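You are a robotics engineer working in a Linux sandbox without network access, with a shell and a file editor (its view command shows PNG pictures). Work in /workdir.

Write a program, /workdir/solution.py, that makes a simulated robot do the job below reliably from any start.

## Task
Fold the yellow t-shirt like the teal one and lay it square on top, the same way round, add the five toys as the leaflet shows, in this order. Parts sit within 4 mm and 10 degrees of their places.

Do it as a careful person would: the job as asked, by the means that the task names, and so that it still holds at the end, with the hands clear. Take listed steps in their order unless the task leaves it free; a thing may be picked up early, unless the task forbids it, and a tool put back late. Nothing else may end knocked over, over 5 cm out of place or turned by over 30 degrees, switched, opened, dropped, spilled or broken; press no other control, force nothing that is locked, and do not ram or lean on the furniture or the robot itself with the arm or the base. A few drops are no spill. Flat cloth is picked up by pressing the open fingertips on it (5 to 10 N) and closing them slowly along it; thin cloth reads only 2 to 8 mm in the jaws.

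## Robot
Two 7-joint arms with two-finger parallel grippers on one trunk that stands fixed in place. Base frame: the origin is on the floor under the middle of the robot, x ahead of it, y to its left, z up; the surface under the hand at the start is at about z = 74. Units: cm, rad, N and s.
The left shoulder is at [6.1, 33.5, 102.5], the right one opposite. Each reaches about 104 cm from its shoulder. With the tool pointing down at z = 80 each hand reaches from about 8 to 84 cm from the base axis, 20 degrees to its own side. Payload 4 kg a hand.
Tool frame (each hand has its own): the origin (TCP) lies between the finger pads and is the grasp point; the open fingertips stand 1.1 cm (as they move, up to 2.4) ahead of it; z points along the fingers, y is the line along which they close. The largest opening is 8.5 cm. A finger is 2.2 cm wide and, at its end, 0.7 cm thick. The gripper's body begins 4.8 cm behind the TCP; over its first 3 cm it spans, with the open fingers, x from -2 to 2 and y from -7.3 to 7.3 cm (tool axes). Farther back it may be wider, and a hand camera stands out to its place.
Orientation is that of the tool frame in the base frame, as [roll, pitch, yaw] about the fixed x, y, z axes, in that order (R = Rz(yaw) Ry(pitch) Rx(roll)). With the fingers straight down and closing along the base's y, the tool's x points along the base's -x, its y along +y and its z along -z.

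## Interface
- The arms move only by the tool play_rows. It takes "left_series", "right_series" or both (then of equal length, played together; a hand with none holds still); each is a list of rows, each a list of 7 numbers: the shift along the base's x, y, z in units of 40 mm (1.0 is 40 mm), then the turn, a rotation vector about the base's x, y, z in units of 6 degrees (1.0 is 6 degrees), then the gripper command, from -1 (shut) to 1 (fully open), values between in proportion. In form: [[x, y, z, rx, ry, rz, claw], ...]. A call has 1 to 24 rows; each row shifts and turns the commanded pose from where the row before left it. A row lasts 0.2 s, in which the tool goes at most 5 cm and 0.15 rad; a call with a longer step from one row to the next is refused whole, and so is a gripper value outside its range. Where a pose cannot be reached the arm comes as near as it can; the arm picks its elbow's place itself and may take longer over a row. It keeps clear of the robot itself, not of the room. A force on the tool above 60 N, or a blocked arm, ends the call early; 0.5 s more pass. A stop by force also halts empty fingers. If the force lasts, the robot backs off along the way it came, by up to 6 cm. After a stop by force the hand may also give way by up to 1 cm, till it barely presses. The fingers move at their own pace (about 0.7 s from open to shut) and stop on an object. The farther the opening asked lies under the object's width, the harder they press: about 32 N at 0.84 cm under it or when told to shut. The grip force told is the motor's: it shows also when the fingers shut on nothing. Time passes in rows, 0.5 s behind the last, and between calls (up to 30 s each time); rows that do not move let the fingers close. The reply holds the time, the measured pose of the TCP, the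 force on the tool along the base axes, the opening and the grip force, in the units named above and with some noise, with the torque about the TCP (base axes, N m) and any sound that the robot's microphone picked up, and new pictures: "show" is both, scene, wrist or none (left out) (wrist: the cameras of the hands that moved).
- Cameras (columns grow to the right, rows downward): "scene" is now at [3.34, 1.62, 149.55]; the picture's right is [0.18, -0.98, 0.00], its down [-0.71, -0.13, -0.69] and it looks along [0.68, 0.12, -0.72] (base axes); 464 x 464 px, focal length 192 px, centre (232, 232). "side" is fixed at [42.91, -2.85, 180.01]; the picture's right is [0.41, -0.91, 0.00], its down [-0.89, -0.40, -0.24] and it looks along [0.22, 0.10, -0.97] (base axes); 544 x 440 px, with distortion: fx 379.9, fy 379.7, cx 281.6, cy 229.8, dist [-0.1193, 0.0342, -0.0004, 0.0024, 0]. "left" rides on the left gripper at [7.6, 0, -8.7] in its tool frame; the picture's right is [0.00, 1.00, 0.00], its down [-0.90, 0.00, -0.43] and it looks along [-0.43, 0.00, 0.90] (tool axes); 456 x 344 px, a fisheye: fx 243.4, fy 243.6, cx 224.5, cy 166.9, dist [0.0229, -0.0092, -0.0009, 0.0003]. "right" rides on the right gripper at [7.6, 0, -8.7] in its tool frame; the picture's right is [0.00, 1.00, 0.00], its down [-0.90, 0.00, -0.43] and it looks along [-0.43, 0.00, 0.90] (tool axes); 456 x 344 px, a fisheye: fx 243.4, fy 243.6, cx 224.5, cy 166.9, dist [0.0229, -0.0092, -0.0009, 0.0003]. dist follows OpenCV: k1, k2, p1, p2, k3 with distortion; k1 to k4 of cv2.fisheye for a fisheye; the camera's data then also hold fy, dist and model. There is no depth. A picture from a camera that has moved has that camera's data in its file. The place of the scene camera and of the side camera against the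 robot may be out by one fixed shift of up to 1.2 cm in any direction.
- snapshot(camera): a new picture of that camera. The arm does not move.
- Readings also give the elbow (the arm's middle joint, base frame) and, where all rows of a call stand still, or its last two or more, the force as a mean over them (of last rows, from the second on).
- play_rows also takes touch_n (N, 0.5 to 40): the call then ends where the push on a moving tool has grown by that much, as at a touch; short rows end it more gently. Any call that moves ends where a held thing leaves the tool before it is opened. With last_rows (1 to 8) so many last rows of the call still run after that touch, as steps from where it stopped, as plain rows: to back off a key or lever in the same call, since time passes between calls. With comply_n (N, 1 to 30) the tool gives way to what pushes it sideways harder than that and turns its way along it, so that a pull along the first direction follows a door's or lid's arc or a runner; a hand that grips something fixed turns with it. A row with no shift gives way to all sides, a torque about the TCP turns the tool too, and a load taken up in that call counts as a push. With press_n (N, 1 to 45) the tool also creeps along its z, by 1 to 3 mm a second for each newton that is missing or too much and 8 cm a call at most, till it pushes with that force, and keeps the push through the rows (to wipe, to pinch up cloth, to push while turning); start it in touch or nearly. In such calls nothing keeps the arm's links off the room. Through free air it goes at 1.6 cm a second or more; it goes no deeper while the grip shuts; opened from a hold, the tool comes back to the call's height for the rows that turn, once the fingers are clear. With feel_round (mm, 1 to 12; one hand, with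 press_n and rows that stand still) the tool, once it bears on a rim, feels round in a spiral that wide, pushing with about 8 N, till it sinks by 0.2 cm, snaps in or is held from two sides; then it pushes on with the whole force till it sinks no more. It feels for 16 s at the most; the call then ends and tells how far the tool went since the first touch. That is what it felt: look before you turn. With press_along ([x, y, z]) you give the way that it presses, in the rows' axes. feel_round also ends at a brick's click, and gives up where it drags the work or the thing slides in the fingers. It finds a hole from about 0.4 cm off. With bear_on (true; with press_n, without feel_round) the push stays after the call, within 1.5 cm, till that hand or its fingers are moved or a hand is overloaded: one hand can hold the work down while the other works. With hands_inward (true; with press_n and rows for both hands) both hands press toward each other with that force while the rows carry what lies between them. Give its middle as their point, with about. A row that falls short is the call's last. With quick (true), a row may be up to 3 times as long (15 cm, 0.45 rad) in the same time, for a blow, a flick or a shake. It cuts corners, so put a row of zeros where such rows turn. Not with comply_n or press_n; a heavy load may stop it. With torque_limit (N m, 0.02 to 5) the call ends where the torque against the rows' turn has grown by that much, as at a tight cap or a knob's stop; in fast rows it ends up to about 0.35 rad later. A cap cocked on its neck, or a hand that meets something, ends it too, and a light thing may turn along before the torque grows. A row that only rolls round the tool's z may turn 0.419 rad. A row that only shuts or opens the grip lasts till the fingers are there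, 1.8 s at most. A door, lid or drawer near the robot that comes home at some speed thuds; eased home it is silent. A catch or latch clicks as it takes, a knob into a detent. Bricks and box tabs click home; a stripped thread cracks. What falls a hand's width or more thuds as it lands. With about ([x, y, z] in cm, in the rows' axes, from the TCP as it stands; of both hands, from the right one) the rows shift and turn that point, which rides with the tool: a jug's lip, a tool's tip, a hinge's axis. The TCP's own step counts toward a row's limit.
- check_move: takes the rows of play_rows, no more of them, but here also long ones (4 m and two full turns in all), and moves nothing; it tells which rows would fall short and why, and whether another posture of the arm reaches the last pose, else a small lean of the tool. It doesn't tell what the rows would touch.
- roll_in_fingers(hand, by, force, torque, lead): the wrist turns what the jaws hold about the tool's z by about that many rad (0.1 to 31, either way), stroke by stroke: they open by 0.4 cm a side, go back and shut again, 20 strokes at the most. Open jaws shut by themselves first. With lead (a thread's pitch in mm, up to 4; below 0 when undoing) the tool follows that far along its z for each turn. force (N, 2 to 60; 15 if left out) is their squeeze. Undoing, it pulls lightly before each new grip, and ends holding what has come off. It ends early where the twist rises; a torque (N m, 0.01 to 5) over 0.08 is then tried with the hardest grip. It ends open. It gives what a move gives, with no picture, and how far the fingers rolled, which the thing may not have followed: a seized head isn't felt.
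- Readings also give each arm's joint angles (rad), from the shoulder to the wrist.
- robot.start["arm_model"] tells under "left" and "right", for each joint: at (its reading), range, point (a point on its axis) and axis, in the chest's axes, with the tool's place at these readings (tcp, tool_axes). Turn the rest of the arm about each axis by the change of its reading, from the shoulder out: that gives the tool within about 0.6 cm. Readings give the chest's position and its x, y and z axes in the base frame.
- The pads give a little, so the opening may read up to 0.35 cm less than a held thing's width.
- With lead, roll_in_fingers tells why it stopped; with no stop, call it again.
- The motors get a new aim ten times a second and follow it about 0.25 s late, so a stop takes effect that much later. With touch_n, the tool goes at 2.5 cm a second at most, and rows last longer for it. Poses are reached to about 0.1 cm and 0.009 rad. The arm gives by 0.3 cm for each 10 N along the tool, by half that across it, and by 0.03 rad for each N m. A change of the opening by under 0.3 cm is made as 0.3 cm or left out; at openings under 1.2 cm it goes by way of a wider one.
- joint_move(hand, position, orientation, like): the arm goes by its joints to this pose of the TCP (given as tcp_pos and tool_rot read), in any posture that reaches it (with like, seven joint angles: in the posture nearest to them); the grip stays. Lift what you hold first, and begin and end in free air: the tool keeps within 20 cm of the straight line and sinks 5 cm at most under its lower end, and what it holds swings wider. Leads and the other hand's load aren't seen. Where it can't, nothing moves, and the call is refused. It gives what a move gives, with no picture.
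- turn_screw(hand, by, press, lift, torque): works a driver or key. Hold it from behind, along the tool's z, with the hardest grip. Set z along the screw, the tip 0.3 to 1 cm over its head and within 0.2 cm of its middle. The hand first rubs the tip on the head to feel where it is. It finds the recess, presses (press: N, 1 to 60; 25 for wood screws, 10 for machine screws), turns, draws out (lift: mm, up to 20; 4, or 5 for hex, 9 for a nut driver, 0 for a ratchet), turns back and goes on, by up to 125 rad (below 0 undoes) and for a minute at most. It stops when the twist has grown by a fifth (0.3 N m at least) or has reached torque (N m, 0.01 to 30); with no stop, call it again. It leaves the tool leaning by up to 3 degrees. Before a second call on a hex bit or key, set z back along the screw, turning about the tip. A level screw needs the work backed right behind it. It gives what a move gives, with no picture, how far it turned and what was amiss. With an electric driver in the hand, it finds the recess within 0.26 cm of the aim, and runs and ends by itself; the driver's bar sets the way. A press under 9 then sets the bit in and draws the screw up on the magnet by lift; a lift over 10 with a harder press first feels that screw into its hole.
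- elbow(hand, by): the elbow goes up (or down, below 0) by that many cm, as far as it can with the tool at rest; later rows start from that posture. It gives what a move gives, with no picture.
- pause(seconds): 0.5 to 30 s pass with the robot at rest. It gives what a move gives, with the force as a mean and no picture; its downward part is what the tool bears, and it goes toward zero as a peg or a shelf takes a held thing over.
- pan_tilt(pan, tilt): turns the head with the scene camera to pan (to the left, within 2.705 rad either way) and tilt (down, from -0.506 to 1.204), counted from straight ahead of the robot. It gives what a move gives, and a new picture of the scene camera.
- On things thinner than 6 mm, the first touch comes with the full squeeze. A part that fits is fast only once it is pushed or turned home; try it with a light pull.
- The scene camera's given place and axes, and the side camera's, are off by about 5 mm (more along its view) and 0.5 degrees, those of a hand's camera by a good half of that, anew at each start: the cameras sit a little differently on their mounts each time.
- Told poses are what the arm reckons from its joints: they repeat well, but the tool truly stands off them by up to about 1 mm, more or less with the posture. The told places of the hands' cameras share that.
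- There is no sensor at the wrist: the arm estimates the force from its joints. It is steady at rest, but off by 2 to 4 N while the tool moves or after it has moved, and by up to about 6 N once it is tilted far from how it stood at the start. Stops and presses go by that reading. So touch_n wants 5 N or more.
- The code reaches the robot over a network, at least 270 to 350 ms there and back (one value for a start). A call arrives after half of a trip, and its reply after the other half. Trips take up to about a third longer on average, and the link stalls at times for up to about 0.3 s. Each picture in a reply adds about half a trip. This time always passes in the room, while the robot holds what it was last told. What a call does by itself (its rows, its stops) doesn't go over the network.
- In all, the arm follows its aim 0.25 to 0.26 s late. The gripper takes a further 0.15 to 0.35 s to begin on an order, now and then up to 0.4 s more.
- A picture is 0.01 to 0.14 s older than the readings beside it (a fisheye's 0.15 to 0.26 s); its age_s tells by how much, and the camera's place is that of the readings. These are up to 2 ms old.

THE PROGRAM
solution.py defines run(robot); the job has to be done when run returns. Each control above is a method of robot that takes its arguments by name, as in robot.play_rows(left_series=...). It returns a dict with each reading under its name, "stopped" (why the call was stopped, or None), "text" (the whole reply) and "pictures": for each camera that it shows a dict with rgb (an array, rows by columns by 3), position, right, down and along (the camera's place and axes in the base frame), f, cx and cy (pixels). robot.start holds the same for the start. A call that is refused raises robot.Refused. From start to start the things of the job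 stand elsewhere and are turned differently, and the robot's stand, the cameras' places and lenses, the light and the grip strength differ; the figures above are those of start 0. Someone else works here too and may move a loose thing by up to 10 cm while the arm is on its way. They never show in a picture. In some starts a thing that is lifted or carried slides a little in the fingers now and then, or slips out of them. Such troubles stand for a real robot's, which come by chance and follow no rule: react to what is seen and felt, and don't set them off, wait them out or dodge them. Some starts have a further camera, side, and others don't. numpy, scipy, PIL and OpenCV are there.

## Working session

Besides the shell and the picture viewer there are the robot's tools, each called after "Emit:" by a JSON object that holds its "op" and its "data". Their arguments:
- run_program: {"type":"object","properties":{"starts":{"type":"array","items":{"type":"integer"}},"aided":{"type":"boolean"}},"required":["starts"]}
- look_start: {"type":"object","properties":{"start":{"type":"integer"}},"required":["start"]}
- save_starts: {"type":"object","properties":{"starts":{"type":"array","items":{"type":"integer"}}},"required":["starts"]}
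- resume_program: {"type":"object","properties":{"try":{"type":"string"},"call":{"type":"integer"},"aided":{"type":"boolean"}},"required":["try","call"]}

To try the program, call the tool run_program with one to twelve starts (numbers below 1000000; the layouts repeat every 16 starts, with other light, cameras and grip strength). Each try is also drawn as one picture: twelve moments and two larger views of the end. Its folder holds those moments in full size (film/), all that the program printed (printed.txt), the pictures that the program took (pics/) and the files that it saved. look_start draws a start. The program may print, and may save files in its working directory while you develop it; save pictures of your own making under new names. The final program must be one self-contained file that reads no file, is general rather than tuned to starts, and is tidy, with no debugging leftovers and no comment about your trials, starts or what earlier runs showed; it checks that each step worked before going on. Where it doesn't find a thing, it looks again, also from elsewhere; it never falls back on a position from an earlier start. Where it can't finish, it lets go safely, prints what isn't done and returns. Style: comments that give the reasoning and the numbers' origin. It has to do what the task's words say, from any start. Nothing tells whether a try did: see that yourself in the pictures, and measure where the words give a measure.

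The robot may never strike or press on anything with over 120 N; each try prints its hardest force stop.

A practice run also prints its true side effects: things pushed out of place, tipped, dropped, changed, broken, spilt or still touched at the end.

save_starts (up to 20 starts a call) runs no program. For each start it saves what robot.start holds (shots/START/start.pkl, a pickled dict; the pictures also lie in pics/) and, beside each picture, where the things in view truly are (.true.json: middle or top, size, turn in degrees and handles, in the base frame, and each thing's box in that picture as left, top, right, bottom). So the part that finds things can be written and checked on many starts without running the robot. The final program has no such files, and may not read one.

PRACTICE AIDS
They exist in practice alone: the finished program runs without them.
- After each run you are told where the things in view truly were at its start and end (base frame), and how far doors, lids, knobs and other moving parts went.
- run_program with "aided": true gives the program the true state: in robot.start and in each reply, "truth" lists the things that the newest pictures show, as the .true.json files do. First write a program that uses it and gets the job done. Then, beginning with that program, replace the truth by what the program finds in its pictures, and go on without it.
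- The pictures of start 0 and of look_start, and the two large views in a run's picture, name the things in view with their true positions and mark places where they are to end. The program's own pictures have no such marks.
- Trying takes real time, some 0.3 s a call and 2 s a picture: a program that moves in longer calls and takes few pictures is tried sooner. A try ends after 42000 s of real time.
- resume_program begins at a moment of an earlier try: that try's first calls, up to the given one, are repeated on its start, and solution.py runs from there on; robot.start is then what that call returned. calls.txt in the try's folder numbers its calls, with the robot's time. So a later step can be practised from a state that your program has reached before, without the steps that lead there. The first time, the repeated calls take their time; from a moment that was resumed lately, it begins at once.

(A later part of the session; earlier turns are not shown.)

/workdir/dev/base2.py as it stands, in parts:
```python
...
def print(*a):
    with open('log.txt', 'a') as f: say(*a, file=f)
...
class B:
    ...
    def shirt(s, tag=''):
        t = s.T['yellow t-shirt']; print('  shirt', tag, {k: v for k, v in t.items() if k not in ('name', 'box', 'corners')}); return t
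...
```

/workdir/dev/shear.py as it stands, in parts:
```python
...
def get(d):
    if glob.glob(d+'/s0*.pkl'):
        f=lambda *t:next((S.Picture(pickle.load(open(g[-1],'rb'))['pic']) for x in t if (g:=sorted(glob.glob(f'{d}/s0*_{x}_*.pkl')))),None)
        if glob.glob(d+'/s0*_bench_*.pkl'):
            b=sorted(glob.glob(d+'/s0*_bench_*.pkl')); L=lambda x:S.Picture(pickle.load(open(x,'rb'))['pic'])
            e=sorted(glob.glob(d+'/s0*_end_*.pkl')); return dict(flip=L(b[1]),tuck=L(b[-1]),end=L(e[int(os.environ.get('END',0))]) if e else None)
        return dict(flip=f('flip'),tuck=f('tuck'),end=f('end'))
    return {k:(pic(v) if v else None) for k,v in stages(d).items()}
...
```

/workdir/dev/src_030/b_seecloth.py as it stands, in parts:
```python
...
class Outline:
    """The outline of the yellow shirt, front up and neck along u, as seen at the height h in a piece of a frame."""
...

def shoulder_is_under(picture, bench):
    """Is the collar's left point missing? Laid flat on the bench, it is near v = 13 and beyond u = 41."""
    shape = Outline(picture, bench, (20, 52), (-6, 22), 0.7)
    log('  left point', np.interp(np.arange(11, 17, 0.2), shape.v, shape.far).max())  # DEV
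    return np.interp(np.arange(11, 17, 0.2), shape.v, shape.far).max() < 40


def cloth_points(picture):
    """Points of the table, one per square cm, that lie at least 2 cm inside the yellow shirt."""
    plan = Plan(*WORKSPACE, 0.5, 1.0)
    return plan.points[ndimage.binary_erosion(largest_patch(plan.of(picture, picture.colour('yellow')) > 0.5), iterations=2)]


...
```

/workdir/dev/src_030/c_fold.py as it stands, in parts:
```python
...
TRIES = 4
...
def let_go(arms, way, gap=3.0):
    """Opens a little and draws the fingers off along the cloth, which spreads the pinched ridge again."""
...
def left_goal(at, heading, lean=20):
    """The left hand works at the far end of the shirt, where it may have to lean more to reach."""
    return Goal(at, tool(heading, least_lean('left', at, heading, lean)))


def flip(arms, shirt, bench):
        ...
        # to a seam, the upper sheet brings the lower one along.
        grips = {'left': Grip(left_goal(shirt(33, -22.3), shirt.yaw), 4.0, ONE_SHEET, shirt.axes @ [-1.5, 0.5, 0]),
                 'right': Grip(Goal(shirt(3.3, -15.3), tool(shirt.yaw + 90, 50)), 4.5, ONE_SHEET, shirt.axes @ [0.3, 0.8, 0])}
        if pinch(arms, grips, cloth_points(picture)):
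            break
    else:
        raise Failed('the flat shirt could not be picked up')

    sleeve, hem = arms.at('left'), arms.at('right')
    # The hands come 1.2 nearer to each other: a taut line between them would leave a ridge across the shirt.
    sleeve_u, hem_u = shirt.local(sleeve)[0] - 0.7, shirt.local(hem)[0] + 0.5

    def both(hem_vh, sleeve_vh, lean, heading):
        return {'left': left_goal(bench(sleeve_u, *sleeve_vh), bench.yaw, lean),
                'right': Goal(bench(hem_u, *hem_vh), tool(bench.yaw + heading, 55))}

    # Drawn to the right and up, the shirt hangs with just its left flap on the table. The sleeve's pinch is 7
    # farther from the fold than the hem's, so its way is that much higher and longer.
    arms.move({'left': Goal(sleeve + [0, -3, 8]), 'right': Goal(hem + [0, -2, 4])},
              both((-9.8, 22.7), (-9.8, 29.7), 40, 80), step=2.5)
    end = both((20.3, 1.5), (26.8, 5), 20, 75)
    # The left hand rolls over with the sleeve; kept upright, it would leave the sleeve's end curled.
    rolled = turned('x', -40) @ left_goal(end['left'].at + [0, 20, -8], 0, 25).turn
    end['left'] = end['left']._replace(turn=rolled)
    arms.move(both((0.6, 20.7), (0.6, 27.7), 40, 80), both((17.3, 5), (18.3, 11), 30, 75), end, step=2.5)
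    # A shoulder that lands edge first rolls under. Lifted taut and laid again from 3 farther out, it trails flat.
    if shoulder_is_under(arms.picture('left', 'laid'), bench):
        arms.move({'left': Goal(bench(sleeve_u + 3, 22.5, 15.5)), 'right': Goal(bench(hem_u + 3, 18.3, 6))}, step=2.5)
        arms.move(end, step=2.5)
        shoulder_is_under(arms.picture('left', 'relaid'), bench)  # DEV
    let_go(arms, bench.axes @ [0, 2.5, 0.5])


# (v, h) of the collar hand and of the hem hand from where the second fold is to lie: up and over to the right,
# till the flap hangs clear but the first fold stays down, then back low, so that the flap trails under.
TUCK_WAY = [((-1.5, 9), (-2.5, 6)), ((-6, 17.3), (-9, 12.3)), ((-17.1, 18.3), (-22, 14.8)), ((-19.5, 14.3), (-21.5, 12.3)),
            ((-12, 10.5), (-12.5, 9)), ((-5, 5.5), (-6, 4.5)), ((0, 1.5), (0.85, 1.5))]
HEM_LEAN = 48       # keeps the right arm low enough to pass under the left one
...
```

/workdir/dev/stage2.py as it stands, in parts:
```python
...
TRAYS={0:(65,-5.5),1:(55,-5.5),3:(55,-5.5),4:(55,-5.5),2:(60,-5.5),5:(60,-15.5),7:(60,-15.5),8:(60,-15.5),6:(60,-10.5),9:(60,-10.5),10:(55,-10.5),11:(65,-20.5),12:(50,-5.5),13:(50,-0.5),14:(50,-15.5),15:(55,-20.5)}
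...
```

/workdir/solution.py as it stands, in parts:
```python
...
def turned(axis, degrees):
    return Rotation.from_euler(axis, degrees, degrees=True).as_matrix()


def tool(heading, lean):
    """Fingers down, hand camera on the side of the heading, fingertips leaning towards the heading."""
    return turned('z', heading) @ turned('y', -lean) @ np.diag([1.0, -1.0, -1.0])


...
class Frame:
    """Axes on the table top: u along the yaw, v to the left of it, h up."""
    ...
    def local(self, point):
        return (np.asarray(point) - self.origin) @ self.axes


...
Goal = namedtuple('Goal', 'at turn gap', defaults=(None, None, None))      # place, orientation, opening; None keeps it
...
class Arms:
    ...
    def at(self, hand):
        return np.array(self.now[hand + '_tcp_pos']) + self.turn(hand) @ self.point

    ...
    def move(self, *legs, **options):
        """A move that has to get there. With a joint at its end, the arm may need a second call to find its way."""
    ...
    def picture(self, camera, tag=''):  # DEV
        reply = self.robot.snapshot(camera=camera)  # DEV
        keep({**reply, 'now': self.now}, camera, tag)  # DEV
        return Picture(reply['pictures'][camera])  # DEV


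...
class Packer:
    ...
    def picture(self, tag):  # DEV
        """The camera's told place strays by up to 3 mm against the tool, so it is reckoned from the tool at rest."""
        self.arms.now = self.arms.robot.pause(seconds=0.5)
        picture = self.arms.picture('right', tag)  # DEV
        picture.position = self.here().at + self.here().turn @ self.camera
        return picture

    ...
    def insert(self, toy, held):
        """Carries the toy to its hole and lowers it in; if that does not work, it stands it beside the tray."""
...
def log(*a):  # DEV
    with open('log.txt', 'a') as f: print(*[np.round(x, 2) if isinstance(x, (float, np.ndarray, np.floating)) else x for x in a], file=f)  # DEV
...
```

```bash
cd /workdir; python3 - <<'EOF'
p='dev/src/c_fold.py'; s=open(p).read()
a=s.index("    sleeve, hem = arms.at('left'), arms.at('right')"); b=s.index("# (v, h) of the collar hand")
s=s[:a]+'''    sleeve, hem = arms.at('left'), arms.at('right')
    # The hands come 0.7 nearer to each other: a taut line between them would leave a ridge across the shirt.
    sleeve_u, hem_u = shirt.local(sleeve)[0] - 0.7, shirt.local(hem)[0]

    def both(hem_vh, hem_heading, sleeve_vh, sleeve_heading, lean):
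        return {'left': left_goal(bench(sleeve_u, *sleeve_vh), bench.yaw + sleeve_heading, lean),
                'right': Goal(bench(hem_u, *hem_vh), tool(bench.yaw + hem_heading, 55))}

    # Drawn to the right and up, the shirt hangs with just its left flap on the table. The sleeve's pinch is 7
    # farther from the fold than the hem's, so its way is that much higher and longer.
    rise = [{'left': Goal(sleeve + [0, -3, 8]), 'right': Goal(hem + [0, -2, 4])}]
    hanging = both((-9.8, 22.7), 80, (-9.8, 29.7), 0, 40)
    # The free shoulder tends to curl to the left and land under the shirt. So the sleeve goes over on a high arc,
    # which keeps the collar stretched, and turned to the right.
    arc = [both((0.6, 20.7), 80, (0.6, 28.5), -25, 40), both((9, 12.9), 78, (11, 21.8), -25, 35),
           both((17.3, 5), 75, (19.8, 13.5), -12, 30)]
    # The left hand rolls over with the sleeve; kept upright, it would leave the sleeve's end curled.
    end = both((20.3, 1.5), 75, (26.8, 5), 0, 20)
    end['left'] = end['left']._replace(turn=turned('x', -40) @ left_goal(end['left'].at + [0, 20, -8], 0, 25).turn)
    for _ in range(TRIES):
        arms.move(*rise, hanging, step=2.5)
        arms.move(*arc, end, step=2.5)
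        if not shoulder_is_under(arms.picture('left', 'laid'), bench):
            break
        rise = arc[::-1]
    let_go(arms, bench.axes @ [0, 2.5, 0.5])


'''+s[b:]
open(p,'w').write(s)
p='dev/src/b_seecloth.py'; s=open(p).read()
a=s.index("def shoulder_is_under"); b=s.index("def cloth_points")
s=s[:a]+'''def shoulder_is_under(picture, bench):
    """Is the collar's left point, near v = 13 on the bench, missing? Lying flat, it is within 0.5 as far out as the right."""
    shape = Outline(picture, bench, (20, 52), (-6, 22), 0.7)
    left, right = (np.interp(np.arange(*span, 0.2), shape.v, shape.far).max() for span in ((11, 17), (-2, 5)))
    log('  left point', left, left - right)  # DEV
    return left < right - 0.7


'''+s[b:]
open(p,'w').write(s)
EOF
python3 dev/build.py final solution.py; cat > /tmp/pkm.py <<'EOF'
import sys; sys.path.insert(0,'/workdir/dev')
from shear import *
for run in sys.argv[1:]:
  for d in sorted(glob.glob(f'/workdir/runs/{run}_*')):
    n=int(d.split('start')[1]); t=TRAYS[n%16]; pile=S.Frame((t[0]-0.1,t[1]+3.2))
    try: p=get(d)['end']
    except Exception: continue
    if p is None: continue
    s=S.Outline(p,pile,(-20,20),(-18,18),S.PACKET_EDGE)
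    sides=s.far,s.left,-s.near,-s.right; beyond=np.array([x.max() for x in sides])-np.tile(S.PILE_SIZE/2,2); size=beyond[:2]+beyond[2:]+S.PILE_SIZE
    print(run,n,'beyond',beyond.round(1),'size',size.round(1),'neck',s.neck.round(1),'stick %.1f'%max(x.max()-np.percentile(x,70) for x in sides),'fill %.3f'%(s.area/size.prod()),'area %.0f'%s.area)
EOF
python3 /tmp/pkm.py 030 021 019
```

```text
030 256 beyond [-0.3 -1.1  1.2  0.4] size [23.8 18.2] neck [ 9.4 -0.6] stick 1.1 fill 0.888 area 385
030 257 beyond [-0.5  0.9  0.4 -1. ] size [22.8 18.8] neck [8.7 1. ] stick 1.4 fill 0.877 area 376
030 258 beyond [-0.5  0.1  1.   2.4] size [23.4 21.4] neck [ 8.8 -1.6] stick 1.4 fill 0.825 area 413
030 259 beyond [ 0.9  1.1 -0.   0.2] size [23.8 20.2] neck [10.7  1. ] stick 1.2 fill 0.876 area 421
030 261 beyond [ 0.1  0.5 -0.6 -1.2] size [22.4 18.2] neck [9.7 1. ] stick 1.2 fill 0.896 area 365
030 263 beyond [-0.1  0.5 -0.2 -0.8] size [22.6 18.6] neck [9.7 0.8] stick 1.2 fill 0.889 area 374
030 264 beyond [ 0.5 -0.9 -0.6  0.2] size [22.8 18.2] neck [10.2  0.2] stick 1.2 fill 0.910 area 378
030 266 beyond [0.3 0.1 0.2 0.8] size [23.4 19.8] neck [ 9.6 -0.4] stick 1.4 fill 0.845 area 392
030 267 beyond [-0.3  0.7  0.2 -0.4] size [22.8 19.2] neck [9.7 1.4] stick 1.0 fill 0.888 area 389
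021 224 beyond [-0.3  0.9 -0.   0.2] size [22.6 20. ] neck [9.1 0.6] stick 1.4 fill 0.845 area 382
021 225 beyond [-0.3  0.3 -0.   1.2] size [22.6 20.4] neck [ 9.3 -0.4] stick 1.0 fill 0.871 area 402
021 226 beyond [-1.5  0.5  0.8  0.8] size [22.2 20.2] neck [8.3 0.2] stick 1.2 fill 0.890 area 399
021 227 beyond [ 0.5  1.7 -1.  -0.6] size [22.4 20. ] neck [12.6  0.5] stick 0.6 fill 0.902 area 404
021 229 beyond [-0.7  2.5 -0.  -0.4] size [22.2 21. ] neck [9.3 3. ] stick 1.0 fill 0.891 area 415
021 230 beyond [-1.1 -0.5  0.8  0.8] size [22.6 19.2] neck [ 8.8 -0.6] stick 1.0 fill 0.891 area 387
021 231 beyond [-1.5  0.9  0.6 -0. ] size [22.  19.8] neck [8.4 1.2] stick 1.0 fill 0.867 area 378
021 233 beyond [-0.3  0.9 -0.2 -0.6] size [22.4 19.2] neck [9.3 1.4] stick 1.2 fill 0.896 area 385
021 235 beyond [ 0.1 -0.7  0.8  1.2] size [23.8 19.4] neck [ 9.7 -1.2] stick 1.2 fill 0.874 area 404
021 237 beyond [-0.9  1.3 -0.2  0.6] size [21.8 20.8] neck [9.  1.6] stick 1.0 fill 0.872 area 396
021 238 beyond [-1.5  0.7 -0.2 -0.6] size [21.2 19. ] neck [8.5 0.4] stick 0.8 fill 0.898 area 362
021 239 beyond [-1.5  0.9  0.4 -0. ] size [21.8 19.8] neck [8.4 0.2] stick 1.0 fill 0.885 area 382
019 208 beyond [-1.1  0.3  1.2  1.4] size [23.  20.6] neck [ 8.2 -0. ] stick 1.6 fill 0.827 area 392
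019 209 beyond [-0.9 -1.1 -0.2  0.4] size [21.8 18.2] neck [ 8.7 -1.4] stick 1.0 fill 0.881 area 350
019 210 beyond [-0.5  1.3  0.2  0.6] size [22.6 20.8] neck [9.1 0.4] stick 1.0 fill 0.866 area 407
019 212 beyond [ 0.1 -0.3 -0.2  1.8] size [22.8 20.4] neck [ 9.7 -0.4] stick 1.2 fill 0.868 area 404
019 214 beyond [-0.5  0.7 -0.  -0. ] size [22.4 19.6] neck [9.5 0.2] stick 0.8 fill 0.893 area 392
019 217 beyond [-1.3 -0.5  0.2  1. ] size [21.8 19.4] neck [ 8.8 -2.4] stick 0.8 fill 0.871 area 368
019 218 beyond [-0.3  0.1 -0.   1.4] size [22.6 20.4] neck [ 9.2 -1. ] stick 1.2 fill 0.875 area 404
019 219 beyond [ 0.5 -0.1 -0.6  0.4] size [22.8 19.2] neck [10.1  0.2] stick 1.0 fill 0.873 area 382
019 220 beyond [-0.5  0.5  1.   1.2] size [23.4 20.6] neck [ 9. -1.] stick 1.2 fill 0.853 area 411
019 221 beyond [ 0.3 -0.3 -1.   1.8] size [22.2 20.4] neck [10.1 -2.6] stick 1.0 fill 0.848 area 384
019 223 beyond [ 0.3  0.3 -0.8 -0. ] size [22.4 19.2] neck [ 9.8 -1. ] stick 1.0 fill 0.875 area 377
```

```bash
cd /workdir; python3 dev/lint.py solution.py | grep -v "unused local"; awk 'length>130' solution.py; grep -n "DEV\|log(\|info(" solution.py; cat /tmp/m30.py | head -40; timeout 500 python3 /tmp/m30.py 2>&1 | tail -15
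```

```text
unused globals {'run'}
unused methods []
unread attrs set()
1069:        slopes = np.gradient(cv2.GaussianBlur(np.log(picture.rgb + 0.05), (0, 0), 1.5), axis=(0, 1))
import sys,pickle,glob,os,numpy as np
from scipy.spatial.transform import Rotation as R
os.makedirs('/tmp/mock',exist_ok=True); os.chdir('/tmp/mock'); sys.path.insert(0,'/workdir')
src=open('/workdir/dev/mock.py').read(); exec(src[src.index('class M'):src.index('    def snapshot')])
import solution as S
run='020_start235'
files=[f for f in sorted(glob.glob(f'/workdir/runs/{run}/s0*.pkl'))]
i=[k for k,f in enumerate(files) if '_bench_' in f][1]
files.insert(i,'/workdir/runs/026_start235/s001_laid_left.pkl')
class N(M):
    def snapshot(s,camera):
        if camera=='scene': return {'pictures':{camera:s.start['pictures']['scene']}}
        if not files: raise S.Failed('mock end')
        f=files.pop(0); print(f.split('/')[-1],end=' '); assert f.endswith(camera+'.pkl'),(f,camera)
        if '_end_' in f: files.clear()
        return {'pictures':{camera:pickle.load(open(f,'rb'))['pic']}}
r=N(); r.start=pickle.load(open(f'/workdir/shots/11/start.pkl','rb')); r.st={k:v for k,v in r.start.items() if k!='pictures'}
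S.run(r)
  File "/workdir/solution.py", line 1263, in run
    pile = fold(arms)
  File "/workdir/solution.py", line 704, in fold
    flip(arms, shirt, bench)
    ~~~~^^^^^^^^^^^^^^^^^^^^
  File "/workdir/solution.py", line 525, in flip
    if not shoulder_is_under(arms.picture('left'), bench):
                             ~~~~~~~~~~~~^^^^^^^^
  File "/workdir/solution.py", line 291, in picture
    return Picture(self.robot.snapshot(camera=camera)['pictures'][camera])
                   ~~~~~~~~~~~~~~~~~~~^^^^^^^^^^^^^^^
  File "/tmp/m30.py", line 14, in snapshot
    f=files.pop(0); print(f.split('/')[-1],end=' '); assert f.endswith(camera+'.pkl'),(f,camera)
                                                            ~~~~~~~~~~^^^^^^^^^^^^^^^
AssertionError: ('/workdir/runs/020_start235/s007_hover_right.pkl', 'left')
```

```bash
cd /workdir; sed -i "s#^files.insert(i,'/workdir/runs/026_start235/s001_laid_left.pkl')#files.insert(i,'/workdir/runs/033_start235/s005_fast_left.pkl'); files.insert(i,'/workdir/runs/026_start235/s001_laid_left.pkl')#" /tmp/m30.py; timeout 500 python3 /tmp/m30.py 2>&1 | tail -5 | cut -c1-900; cp solution.py dev/sol_034.py
```

```text
s001_pile_right.pkl s002_bench_left.pkl s003_hover_left.pkl s004_hover_right.pkl s001_laid_left.pkl s005_fast_left.pkl s005_bench_left.pkl s006_hover_left.pkl s007_hover_right.pkl s008_bench_left.pkl s009_pile_right.pkl s010_hover_left.pkl s011_hover_right.pkl s012_end_right.pkl Not done: the yellow shirt lies on the teal one, but not neatly (a part sticks out by 1.6 cm).
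Not done: not all the toys are in (mock end).
```

Emit:
{"op": "run_program", "data": {"starts": [273,274,275,276,278,281,282,283,284,285,286,287]}}

```text
start 273: the program ran to its end; ended at 463 s after 208 calls; force stops 0; side effects: none; picture: runs/034_start273/film.png
truly, at the start (base frame, cm): yellow t-shirt middle [68.3, 42.2, 74.2], its own corners (two of the hem, then the upper outer ends) [[48.4, 21.8, 74.2], [42.6, 54.6, 74.2], [75.2, 69.1, 74.3], [84.0, 19.4, 74.3]], the middle of its top edge [88.3, 45.8, 74.2], 100% lying open; bubble bottle middle [49.7, -26.0, 78.6], turned -110.0 degrees; kaleidoscope middle [56.4, -28.3, 79.2], turned 142.0 degrees; dough tub middle [55.9, -39.9, 77.3], turned -31.0 degrees; sidewalk chalk middle [44.0, -27.5, 78.5], turned -125.0 degrees; bead tube middle [39.0, -38.1, 77.9], turned -78.0 degrees; folded teal t-shirt middle [54.9, -2.3, 75.4], turned -90.0 degrees; gift tray middle [55.0, -5.5, 75.8], turned -90.0 degrees; gift tray leaflet middle [87.0, -12.2, 87.3], turned -101.0 degrees
truly, at the end (base frame, cm): yellow t-shirt middle [53.8, -2.1, 77.9], its own corners (two of the hem, then the upper outer ends) [[59.4, -1.9, 77.3], [61.2, -7.9, 77.1], [58.5, 1.6, 79.1], [60.4, -6.1, 77.8]], the middle of its top edge [65.3, -2.3, 76.6], 28% lying open; bubble bottle middle [43.8, -17.7, 79.0], turned -110.0 degrees; kaleidoscope middle [49.4, -17.8, 79.6], turned 141.0 degrees; dough tub middle [55.1, -17.7, 77.7], turned -32.0 degrees; sidewalk chalk middle [60.6, -17.8, 78.9], turned -124.0 degrees; bead tube middle [66.3, -17.7, 78.3], turned -78.0 degrees; gift tray middle [55.0, -5.5, 75.8], turned -90.0 degrees; folded teal t-shirt middle [54.9, -2.3, 75.4], turned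 -90.0 degrees; gift tray leaflet middle [87.0, -12.2, 87.3], turned -101.0 degrees
The yellow shirt lies folded on the teal one.
The five toys are in their holes.

start 274: the program ran to its end; ended at 543 s after 251 calls; force stops 0; side effects: none; picture: runs/034_start274/film.png
truly, at the start (base frame, cm): yellow t-shirt middle [70.1, 43.5, 74.2], its own corners (two of the hem, then the upper outer ends) [[45.9, 28.3, 74.2], [48.0, 61.5, 74.2], [83.1, 68.0, 74.3], [80.0, 17.6, 74.3]], the middle of its top edge [90.3, 42.2, 74.2], 100% lying open; bubble bottle middle [67.3, -29.6, 78.6], turned 159.0 degrees; kaleidoscope middle [72.1, -36.3, 79.2], turned 60.0 degrees; dough tub middle [47.2, -28.9, 77.3], turned 53.0 degrees; sidewalk chalk middle [64.6, -41.2, 78.5], turned 164.0 degrees; bead tube middle [45.0, -38.3, 77.9], turned -122.0 degrees; folded teal t-shirt middle [59.9, -2.3, 75.4], turned -90.0 degrees; gift tray middle [60.0, -5.5, 75.8], turned -90.0 degrees
truly, at the end (base frame, cm): yellow t-shirt middle [59.4, -2.0, 78.0], its own corners (two of the hem, then the upper outer ends) [[65.2, -0.5, 77.8], [65.9, -7.4, 76.9], [65.1, -1.2, 78.0], [66.4, -6.1, 77.9]], the middle of its top edge [71.8, -1.2, 76.1], 29% lying open; bubble bottle middle [48.8, -17.8, 79.0], turned 159.0 degrees; kaleidoscope middle [54.5, -17.9, 79.6], turned 60.0 degrees; dough tub middle [60.0, -17.7, 77.7], turned 45.0 degrees; sidewalk chalk middle [65.6, -17.8, 78.9], turned 164.0 degrees; bead tube middle [71.3, -17.8, 78.3], turned -122.0 degrees; gift tray middle [60.0, -5.5, 75.8], turned -90.0 degrees; folded teal t-shirt middle [59.9, -2.3, 75.4], turned -90.0 degrees; gift tray leaflet middle [90.9, -13.1, 87.3], turned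 -76.0 degrees
The yellow shirt lies folded on the teal one.
The five toys are in their holes.

start 275: the program ran to its end; ended at 457 s after 206 calls; force stops 0; side effects: none; picture: runs/034_start275/film.png
truly, at the start (base frame, cm): yellow t-shirt middle [67.3, 39.9, 74.2], its own corners (two of the hem, then the upper outer ends) [[45.5, 21.4, 74.2], [42.9, 54.6, 74.2], [76.8, 65.9, 74.3], [80.7, 15.6, 74.3]], the middle of its top edge [87.5, 41.4, 74.2], 100% lying open; bubble bottle middle [60.3, -37.1, 78.6], turned 83.0 degrees; kaleidoscope middle [53.8, -25.4, 79.2], turned -126.0 degrees; dough tub middle [47.9, -36.4, 77.3], turned -126.0 degrees; sidewalk chalk middle [60.3, -25.9, 78.5], turned -13.0 degrees; bead tube middle [43.6, -27.6, 77.9], turned -107.0 degrees; folded teal t-shirt middle [54.9, -2.3, 75.4], turned -90.0 degrees; gift tray middle [55.0, -5.5, 75.8], turned -90.0 degrees; smoke stack middle [74.0, -64.5, 75.5], turned -90.0 degrees
truly, at the end (base frame, cm): yellow t-shirt middle [53.4, -1.4, 78.1], its own corners (two of the hem, then the upper outer ends) [[60.4, -1.1, 77.6], [62.7, -8.2, 77.5], [55.1, 4.3, 78.6], [60.6, -6.0, 78.9]], the middle of its top edge [64.5, -1.6, 76.6], 26% lying open; bubble bottle middle [43.9, -17.7, 79.0], turned 83.0 degrees; kaleidoscope middle [49.4, -17.8, 79.6], turned -126.0 degrees; dough tub middle [55.1, -17.7, 77.7], turned -126.0 degrees; sidewalk chalk middle [60.6, -17.7, 78.9], turned -13.0 degrees; bead tube middle [66.3, -17.7, 78.3], turned -107.0 degrees; gift tray middle [55.0, -5.5, 75.8], turned -90.0 degrees; folded teal t-shirt middle [54.9, -2.3, 75.4], turned -90.0 degrees; gift tray leaflet middle [92.8, -10.5, 87.3], turned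 -88.0 degrees
The yellow shirt lies folded on the teal one.
The five toys are in their holes.

start 276: the program ran to its end; ended at 469 s after 206 calls; force stops 0; side effects: none; picture: runs/034_start276/film.png
truly, at the start (base frame, cm): yellow t-shirt middle [65.6, 42.5, 74.2], its own corners (two of the hem, then the upper outer ends) [[42.8, 25.4, 74.2], [42.1, 58.6, 74.2], [76.5, 68.0, 74.3], [77.7, 17.6, 74.3]], the middle of its top edge [85.9, 43.0, 74.2], 100% lying open; bubble bottle middle [55.7, -39.6, 78.6], turned -25.0 degrees; kaleidoscope middle [64.1, -25.6, 79.2], turned 54.0 degrees; dough tub middle [46.0, -35.2, 77.3], turned 38.0 degrees; sidewalk chalk middle [70.8, -31.2, 78.5], turned 23.0 degrees; bead tube middle [55.1, -27.9, 77.9], turned 155.0 degrees; folded teal t-shirt middle [54.9, -2.3, 75.4], turned -90.0 degrees; gift tray middle [55.0, -5.5, 75.8], turned -90.0 degrees; smoke stack middle [74.0, -64.5, 75.5], turned -90.0 degrees
truly, at the end (base frame, cm): yellow t-shirt middle [53.6, -2.2, 77.9], its own corners (two of the hem, then the upper outer ends) [[59.0, 0.3, 77.6], [60.7, -7.2, 77.2], [57.2, -1.3, 77.0], [61.7, -5.5, 77.1]], the middle of its top edge [66.1, -2.3, 76.7], 29% lying open; bubble bottle middle [43.7, -17.9, 79.0], turned -25.0 degrees; kaleidoscope middle [49.4, -17.8, 79.6], turned 54.0 degrees; dough tub middle [55.0, -17.9, 77.7], turned 38.0 degrees; sidewalk chalk middle [60.5, -17.9, 78.9], turned -37.0 degrees; bead tube middle [66.2, -17.8, 78.3], turned 155.0 degrees; gift tray middle [55.0, -5.5, 75.8], turned -90.0 degrees; folded teal t-shirt middle [54.9, -2.3, 75.4], turned -90.0 degrees; gift tray leaflet middle [90.3, -8.2, 87.3], turned -85.0 degrees
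The yellow shirt lies folded on the teal one.
The five toys are in their holes.

start 278: the program ran to its end; ended at 451 s after 206 calls; force stops 0; side effects: none; picture: runs/034_start278/film.png
truly, at the start (base frame, cm): yellow t-shirt middle [72.9, 40.0, 74.2], its own corners (two of the hem, then the upper outer ends) [[53.6, 19.0, 74.2], [46.9, 51.6, 74.2], [79.0, 67.0, 74.3], [89.2, 17.5, 74.3]], the middle of its top edge [92.7, 44.0, 74.2], 100% lying open; bubble bottle middle [69.4, -32.5, 78.6], turned -29.0 degrees; kaleidoscope middle [54.0, -36.0, 79.2], turned 122.0 degrees; dough tub middle [45.6, -32.4, 77.3], turned -59.0 degrees; sidewalk chalk middle [61.5, -30.1, 78.5], turned -133.0 degrees; bead tube middle [66.4, -40.9, 77.9], turned -54.0 degrees; gift tray middle [60.0, -10.5, 75.8], turned -90.0 degrees; folded teal t-shirt middle [59.9, -7.3, 75.4], turned -90.0 degrees
truly, at the end (base frame, cm): yellow t-shirt middle [59.4, -6.9, 78.0], its own corners (two of the hem, then the upper outer ends) [[64.8, -6.4, 77.5], [67.2, -13.3, 77.3], [63.7, -3.5, 78.1], [66.3, -9.8, 77.9]], the middle of its top edge [71.2, -6.3, 76.6], 29% lying open; bubble bottle middle [48.8, -22.8, 79.0], turned -29.0 degrees; kaleidoscope middle [54.5, -22.7, 79.6], turned 122.0 degrees; dough tub middle [60.1, -22.7, 77.7], turned -59.0 degrees; sidewalk chalk middle [65.5, -22.8, 78.9], turned -133.0 degrees; bead tube middle [71.2, -22.7, 78.3], turned -54.0 degrees; gift tray middle [60.0, -10.5, 75.8], turned -90.0 degrees; folded teal t-shirt middle [59.9, -7.3, 75.4], turned -90.0 degrees; gift tray leaflet middle [89.8, -19.9, 87.3], turned -84.0 degrees
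The yellow shirt lies folded on the teal one.
The five toys are in their holes.

start 281: the program ran to its end; ended at 448 s after 206 calls; force stops 0; side effects: none; picture: runs/034_start281/film.png
truly, at the start (base frame, cm): yellow t-shirt middle [73.8, 36.0, 74.2], its own corners (two of the hem, then the upper outer ends) [[50.2, 20.0, 74.2], [51.1, 53.3, 74.2], [86.0, 60.9, 74.3], [84.5, 10.5, 74.3]], the middle of its top edge [94.1, 35.4, 74.2], 100% lying open; bubble bottle middle [50.0, -30.4, 78.6], turned 4.0 degrees; kaleidoscope middle [59.1, -33.3, 79.2], turned 80.0 degrees; dough tub middle [64.9, -41.5, 77.3], turned -106.0 degrees; sidewalk chalk middle [72.1, -37.7, 78.5], turned -121.0 degrees; bead tube middle [79.3, -43.6, 77.9], turned -14.0 degrees; folded teal t-shirt middle [59.9, -7.3, 75.4], turned -90.0 degrees; gift tray middle [60.0, -10.5, 75.8], turned -90.0 degrees
truly, at the end (base frame, cm): yellow t-shirt middle [59.0, -7.1, 77.9], its own corners (two of the hem, then the upper outer ends) [[65.4, -5.5, 77.6], [67.5, -11.8, 76.9], [64.0, -3.0, 78.7], [65.9, -10.2, 77.8]], the middle of its top edge [70.5, -8.2, 76.6], 28% lying open; bubble bottle middle [48.8, -22.7, 79.0], turned 4.0 degrees; kaleidoscope middle [54.5, -22.7, 79.6], turned 79.0 degrees; dough tub middle [60.1, -22.7, 77.7], turned -105.0 degrees; sidewalk chalk middle [65.6, -22.8, 78.9], turned -121.0 degrees; bead tube middle [71.3, -22.7, 78.3], turned 1.0 degrees; gift tray middle [60.0, -10.5, 75.8], turned -90.0 degrees; folded teal t-shirt middle [59.9, -7.3, 75.4], turned -90.0 degrees; gift tray leaflet middle [91.7, -16.9, 87.3], turned -84.0 degrees
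The yellow shirt lies folded on the teal one.
The five toys are in their holes.

start 282: the program ran to its end; ended at 339 s after 147 calls; force stops 0; side effects: none; picture: runs/034_start282/film.png
truly, at the start (base frame, cm): yellow t-shirt middle [65.6, 34.9, 74.2], its own corners (two of the hem, then the upper outer ends) [[44.0, 16.2, 74.2], [41.1, 49.4, 74.2], [74.8, 61.0, 74.3], [79.2, 10.7, 74.3]], the middle of its top edge [85.8, 36.6, 74.2], 100% lying open; bubble bottle middle [43.9, -43.9, 78.6], turned 7.0 degrees; kaleidoscope middle [59.9, -39.1, 79.2], turned -76.0 degrees; dough tub middle [69.2, -39.3, 77.3], turned -31.0 degrees; sidewalk chalk middle [49.1, -33.2, 78.5], turned -129.0 degrees; bead tube middle [55.1, -31.6, 77.9], turned -43.0 degrees; folded teal t-shirt middle [54.9, -7.3, 75.4], turned -90.0 degrees; gift tray middle [55.0, -10.5, 75.8], turned -90.0 degrees
truly, at the end (base frame, cm): yellow t-shirt middle [54.2, -7.1, 77.8], its own corners (two of the hem, then the upper outer ends) [[60.9, -5.6, 77.0], [60.9, -14.0, 77.5], [59.7, -4.4, 78.2], [62.1, -9.2, 76.6]], the middle of its top edge [66.2, -8.3, 76.7], 30% lying open; bubble bottle middle [43.8, -22.8, 79.0], turned 8.0 degrees; kaleidoscope middle [49.4, -22.9, 79.6], turned -75.0 degrees; dough tub middle [69.2, -39.3, 77.3], turned -31.0 degrees; sidewalk chalk middle [49.1, -33.2, 78.5], turned -129.0 degrees; bead tube middle [55.1, -31.6, 77.9], turned -43.0 degrees; gift tray middle [55.0, -10.5, 75.8], turned -90.0 degrees; folded teal t-shirt middle [54.9, -7.3, 75.4], turned -90.0 degrees
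The yellow shirt lies folded on the teal one.
Not done: not all the toys are in (the kaleidoscope is not to be found).

start 283: the program ran to its end; ended at 436 s after 206 calls; force stops 0; side effects: none; picture: runs/034_start283/film.png
truly, at the start (base frame, cm): yellow t-shirt middle [75.4, 28.4, 74.2], its own corners (two of the hem, then the upper outer ends) [[51.4, 13.0, 74.2], [53.2, 46.2, 74.2], [88.2, 53.0, 74.3], [85.6, 2.6, 74.3]], the middle of its top edge [95.7, 27.3, 74.2], 100% lying open; bubble bottle middle [51.0, -45.7, 78.6], turned -57.0 degrees; kaleidoscope middle [71.0, -46.6, 79.2], turned 56.0 degrees; dough tub middle [60.3, -43.7, 77.3], turned -53.0 degrees; sidewalk chalk middle [50.8, -52.1, 78.5], turned -1.0 degrees; bead tube middle [67.7, -55.6, 77.9], turned 83.0 degrees; gift tray middle [65.0, -20.5, 75.8], turned -90.0 degrees
truly, at the end (base frame, cm): yellow t-shirt middle [63.9, -16.5, 77.9], its own corners (two of the hem, then the upper outer ends) [[70.3, -17.8, 77.5], [68.8, -24.5, 77.3], [69.8, -19.0, 77.3], [72.1, -19.8, 76.6]], the middle of its top edge [75.9, -15.7, 76.6], 31% lying open; bubble bottle middle [53.6, -32.8, 79.0], turned -57.0 degrees; kaleidoscope middle [59.2, -32.8, 79.6], turned 59.0 degrees; dough tub middle [64.8, -32.8, 77.7], turned -53.0 degrees; sidewalk chalk middle [70.4, -32.7, 78.9], turned 0.0 degrees; bead tube middle [76.1, -32.8, 78.3], turned 83.0 degrees; gift tray middle [65.0, -20.5, 75.8], turned -90.0 degrees; folded teal t-shirt middle [64.8, -17.3, 75.4], turned -90.0 degrees; gift tray leaflet middle [97.3, -28.3, 87.3], turned -74.0 degrees
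The yellow shirt lies folded on the teal one.
The five toys are in their holes.

start 284: the program ran to its end; ended at 453 s after 206 calls; force stops 0; side effects: none; picture: runs/034_start284/film.png
truly, at the start (base frame, cm): yellow t-shirt middle [56.4, 43.8, 74.2], its own corners (two of the hem, then the upper outer ends) [[32.2, 28.7, 74.2], [34.4, 61.9, 74.2], [69.5, 68.2, 74.3], [66.2, 17.9, 74.3]], the middle of its top edge [76.6, 42.4, 74.2], 100% lying open; bubble bottle middle [36.9, -30.4, 78.6], turned 52.0 degrees; kaleidoscope middle [43.7, -30.7, 79.2], turned -13.0 degrees; dough tub middle [63.3, -26.4, 77.3], turned -156.0 degrees; sidewalk chalk middle [59.1, -33.3, 78.5], turned 97.0 degrees; bead tube middle [53.4, -26.1, 77.9], turned -117.0 degrees; folded teal t-shirt middle [49.9, -2.3, 75.4], turned -90.0 degrees; gift tray middle [50.0, -5.5, 75.8], turned -90.0 degrees
truly, at the end (base frame, cm): yellow t-shirt middle [48.7, -2.1, 78.0], its own corners (two of the hem, then the upper outer ends) [[55.1, -2.7, 77.2], [57.2, -7.3, 76.8], [53.1, 0.6, 79.0], [55.9, -5.7, 78.7]], the middle of its top edge [59.9, -1.9, 76.6], 27% lying open; bubble bottle middle [38.8, -17.9, 79.0], turned 52.0 degrees; kaleidoscope middle [44.5, -17.7, 79.6], turned -12.0 degrees; dough tub middle [50.1, -17.7, 77.7], turned -155.0 degrees; sidewalk chalk middle [55.5, -17.8, 78.9], turned 97.0 degrees; bead tube middle [61.2, -17.7, 78.3], turned -116.0 degrees; gift tray middle [50.0, -5.5, 75.8], turned -90.0 degrees; folded teal t-shirt middle [49.9, -2.3, 75.4], turned -90.0 degrees; gift tray leaflet middle [83.8, -14.6, 87.3], turned -102.0 degrees
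The yellow shirt lies folded on the teal one.
The five toys are in their holes.

start 285: the program ran to its end; ended at 471 s after 212 calls; force stops 0; side effects: none; picture: runs/034_start285/film.png
truly, at the start (base frame, cm): yellow t-shirt middle [59.9, 46.6, 74.2], its own corners (two of the hem, then the upper outer ends) [[37.0, 29.6, 74.2], [36.5, 62.9, 74.2], [71.0, 72.0, 74.3], [71.7, 21.6, 74.3]], the middle of its top edge [80.2, 46.9, 74.2], 100% lying open; bubble bottle middle [72.1, -35.1, 78.6], turned -16.0 degrees; kaleidoscope middle [52.8, -26.3, 79.2], turned -175.0 degrees; dough tub middle [38.7, -28.2, 77.3], turned -15.0 degrees; sidewalk chalk middle [35.4, -34.0, 78.5], turned 68.0 degrees; bead tube middle [59.8, -30.8, 77.9], turned 9.0 degrees; folded teal t-shirt middle [49.9, 2.7, 75.4], turned -90.0 degrees; gift tray middle [50.0, -0.5, 75.8], turned -90.0 degrees
truly, at the end (base frame, cm): yellow t-shirt middle [48.3, 2.8, 77.8], its own corners (two of the hem, then the upper outer ends) [[54.3, 1.3, 78.5], [55.6, -6.8, 76.6], [52.9, 4.0, 77.6], [55.0, -2.1, 77.7]], the middle of its top edge [59.7, 3.2, 76.6], 28% lying open; bubble bottle middle [38.8, -12.7, 79.0], turned -31.0 degrees; kaleidoscope middle [44.5, -12.9, 79.6], turned -175.0 degrees; dough tub middle [50.1, -12.9, 77.7], turned -30.0 degrees; sidewalk chalk middle [55.6, -12.8, 78.9], turned 68.0 degrees; bead tube middle [61.4, -12.9, 78.3], turned 9.0 degrees; gift tray middle [50.0, -0.5, 75.8], turned -90.0 degrees; folded teal t-shirt middle [49.9, 2.7, 75.4], turned -90.0 degrees; gift tray leaflet middle [82.0, -7.7, 87.3], turned -108.0 degrees
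Not done: the yellow shirt lies on the teal one, but not neatly (a part sticks out by 1.8 cm).
The five toys are in their holes.

start 286: the program ran to its end; ended at 451 s after 210 calls; force stops 0; side effects: none; picture: runs/034_start286/film.png
truly, at the start (base frame, cm): yellow t-shirt middle [58.8, 33.3, 74.2], its own corners (two of the hem, then the upper outer ends) [[38.1, 13.6, 74.2], [33.6, 46.6, 74.2], [66.8, 59.8, 74.3], [73.6, 9.8, 74.3]], the middle of its top edge [78.9, 36.0, 74.2], 100% lying open; bubble bottle middle [58.5, -50.2, 78.6], turned -57.0 degrees; kaleidoscope middle [61.1, -36.1, 79.2], turned -2.0 degrees; dough tub middle [41.4, -36.5, 77.3], turned 140.0 degrees; sidewalk chalk middle [34.9, -37.6, 78.5], turned 15.0 degrees; bead tube middle [50.1, -44.9, 77.9], turned 120.0 degrees; smoke stack middle [69.0, -74.5, 75.5], turned -90.0 degrees; folded teal t-shirt middle [49.9, -12.3, 75.4], turned -90.0 degrees; engine boiler middle [62.0, -81.8, 76.7], turned -84.0 degrees; engine cab middle [70.0, -82.5, 76.3], turned -98.0 degrees; gift tray middle [50.0, -15.5, 75.8], turned -90.0 degrees; blue wagon middle [79.0, -81.9, 75.5], turned -94.0 degrees; gift tray leaflet middle [82.6, -24.3, 87.3], turned -99.0 degrees
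truly, at the end (base frame, cm): yellow t-shirt middle [48.9, -12.3, 77.9], its own corners (two of the hem, then the upper outer ends) [[55.1, -12.5, 77.0], [55.8, -20.7, 77.2], [53.8, -9.7, 78.0], [56.7, -15.2, 77.2]], the middle of its top edge [60.9, -11.9, 76.6], 30% lying open; bubble bottle middle [38.8, -27.9, 79.0], turned -57.0 degrees; kaleidoscope middle [44.4, -27.9, 79.6], turned -2.0 degrees; dough tub middle [50.0, -27.8, 77.7], turned 126.0 degrees; sidewalk chalk middle [55.6, -27.8, 78.9], turned 0.0 degrees; bead tube middle [61.2, -27.7, 78.3], turned 119.0 degrees; gift tray middle [50.0, -15.5, 75.8], turned -90.0 degrees; folded teal t-shirt middle [49.9, -12.3, 75.4], turned -90.0 degrees; gift tray leaflet middle [82.6, -24.3, 87.3], turned -99.0 degrees
The yellow shirt lies folded on the teal one.
The five toys are in their holes.

start 287: the program ran to its end; ended at 447 s after 206 calls; force stops 0; side effects: none; picture: runs/034_start287/film.png
truly, at the start (base frame, cm): yellow t-shirt middle [64.4, 29.7, 74.2], its own corners (two of the hem, then the upper outer ends) [[43.2, 10.6, 74.2], [39.6, 43.7, 74.2], [73.1, 56.0, 74.3], [78.5, 5.8, 74.3]], the middle of its top edge [84.6, 31.9, 74.2], 100% lying open; bubble bottle middle [48.7, -44.6, 78.6], turned 177.0 degrees; kaleidoscope middle [68.2, -49.4, 79.2], turned 10.0 degrees; dough tub middle [41.5, -48.0, 77.3], turned 76.0 degrees; sidewalk chalk middle [71.7, -43.6, 78.5], turned 67.0 degrees; bead tube middle [57.5, -47.8, 77.9], turned -150.0 degrees; gift tray middle [55.0, -20.5, 75.8], turned -90.0 degrees; folded teal t-shirt middle [54.9, -17.3, 75.4], turned -90.0 degrees
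truly, at the end (base frame, cm): yellow t-shirt middle [53.5, -17.6, 78.0], its own corners (two of the hem, then the upper outer ends) [[58.2, -15.4, 77.4], [61.1, -21.4, 76.7], [58.8, -14.2, 77.9], [60.4, -21.0, 78.3]], the middle of its top edge [65.1, -18.1, 76.6], 28% lying open; bubble bottle middle [43.8, -32.8, 79.0], turned 177.0 degrees; kaleidoscope middle [49.3, -32.8, 79.6], turned 9.0 degrees; dough tub middle [55.1, -32.7, 77.7], turned 77.0 degrees; sidewalk chalk middle [60.5, -32.8, 78.9], turned 127.0 degrees; bead tube middle [66.1, -32.8, 78.3], turned -150.0 degrees; gift tray middle [55.0, -20.5, 75.8], turned -90.0 degrees; folded teal t-shirt middle [54.9, -17.3, 75.4], turned -90.0 degrees; gift tray leaflet middle [88.1, -30.4, 87.3], turned -82.0 degrees
The yellow shirt lies folded on the teal one.
The five toys are in their holes.
```

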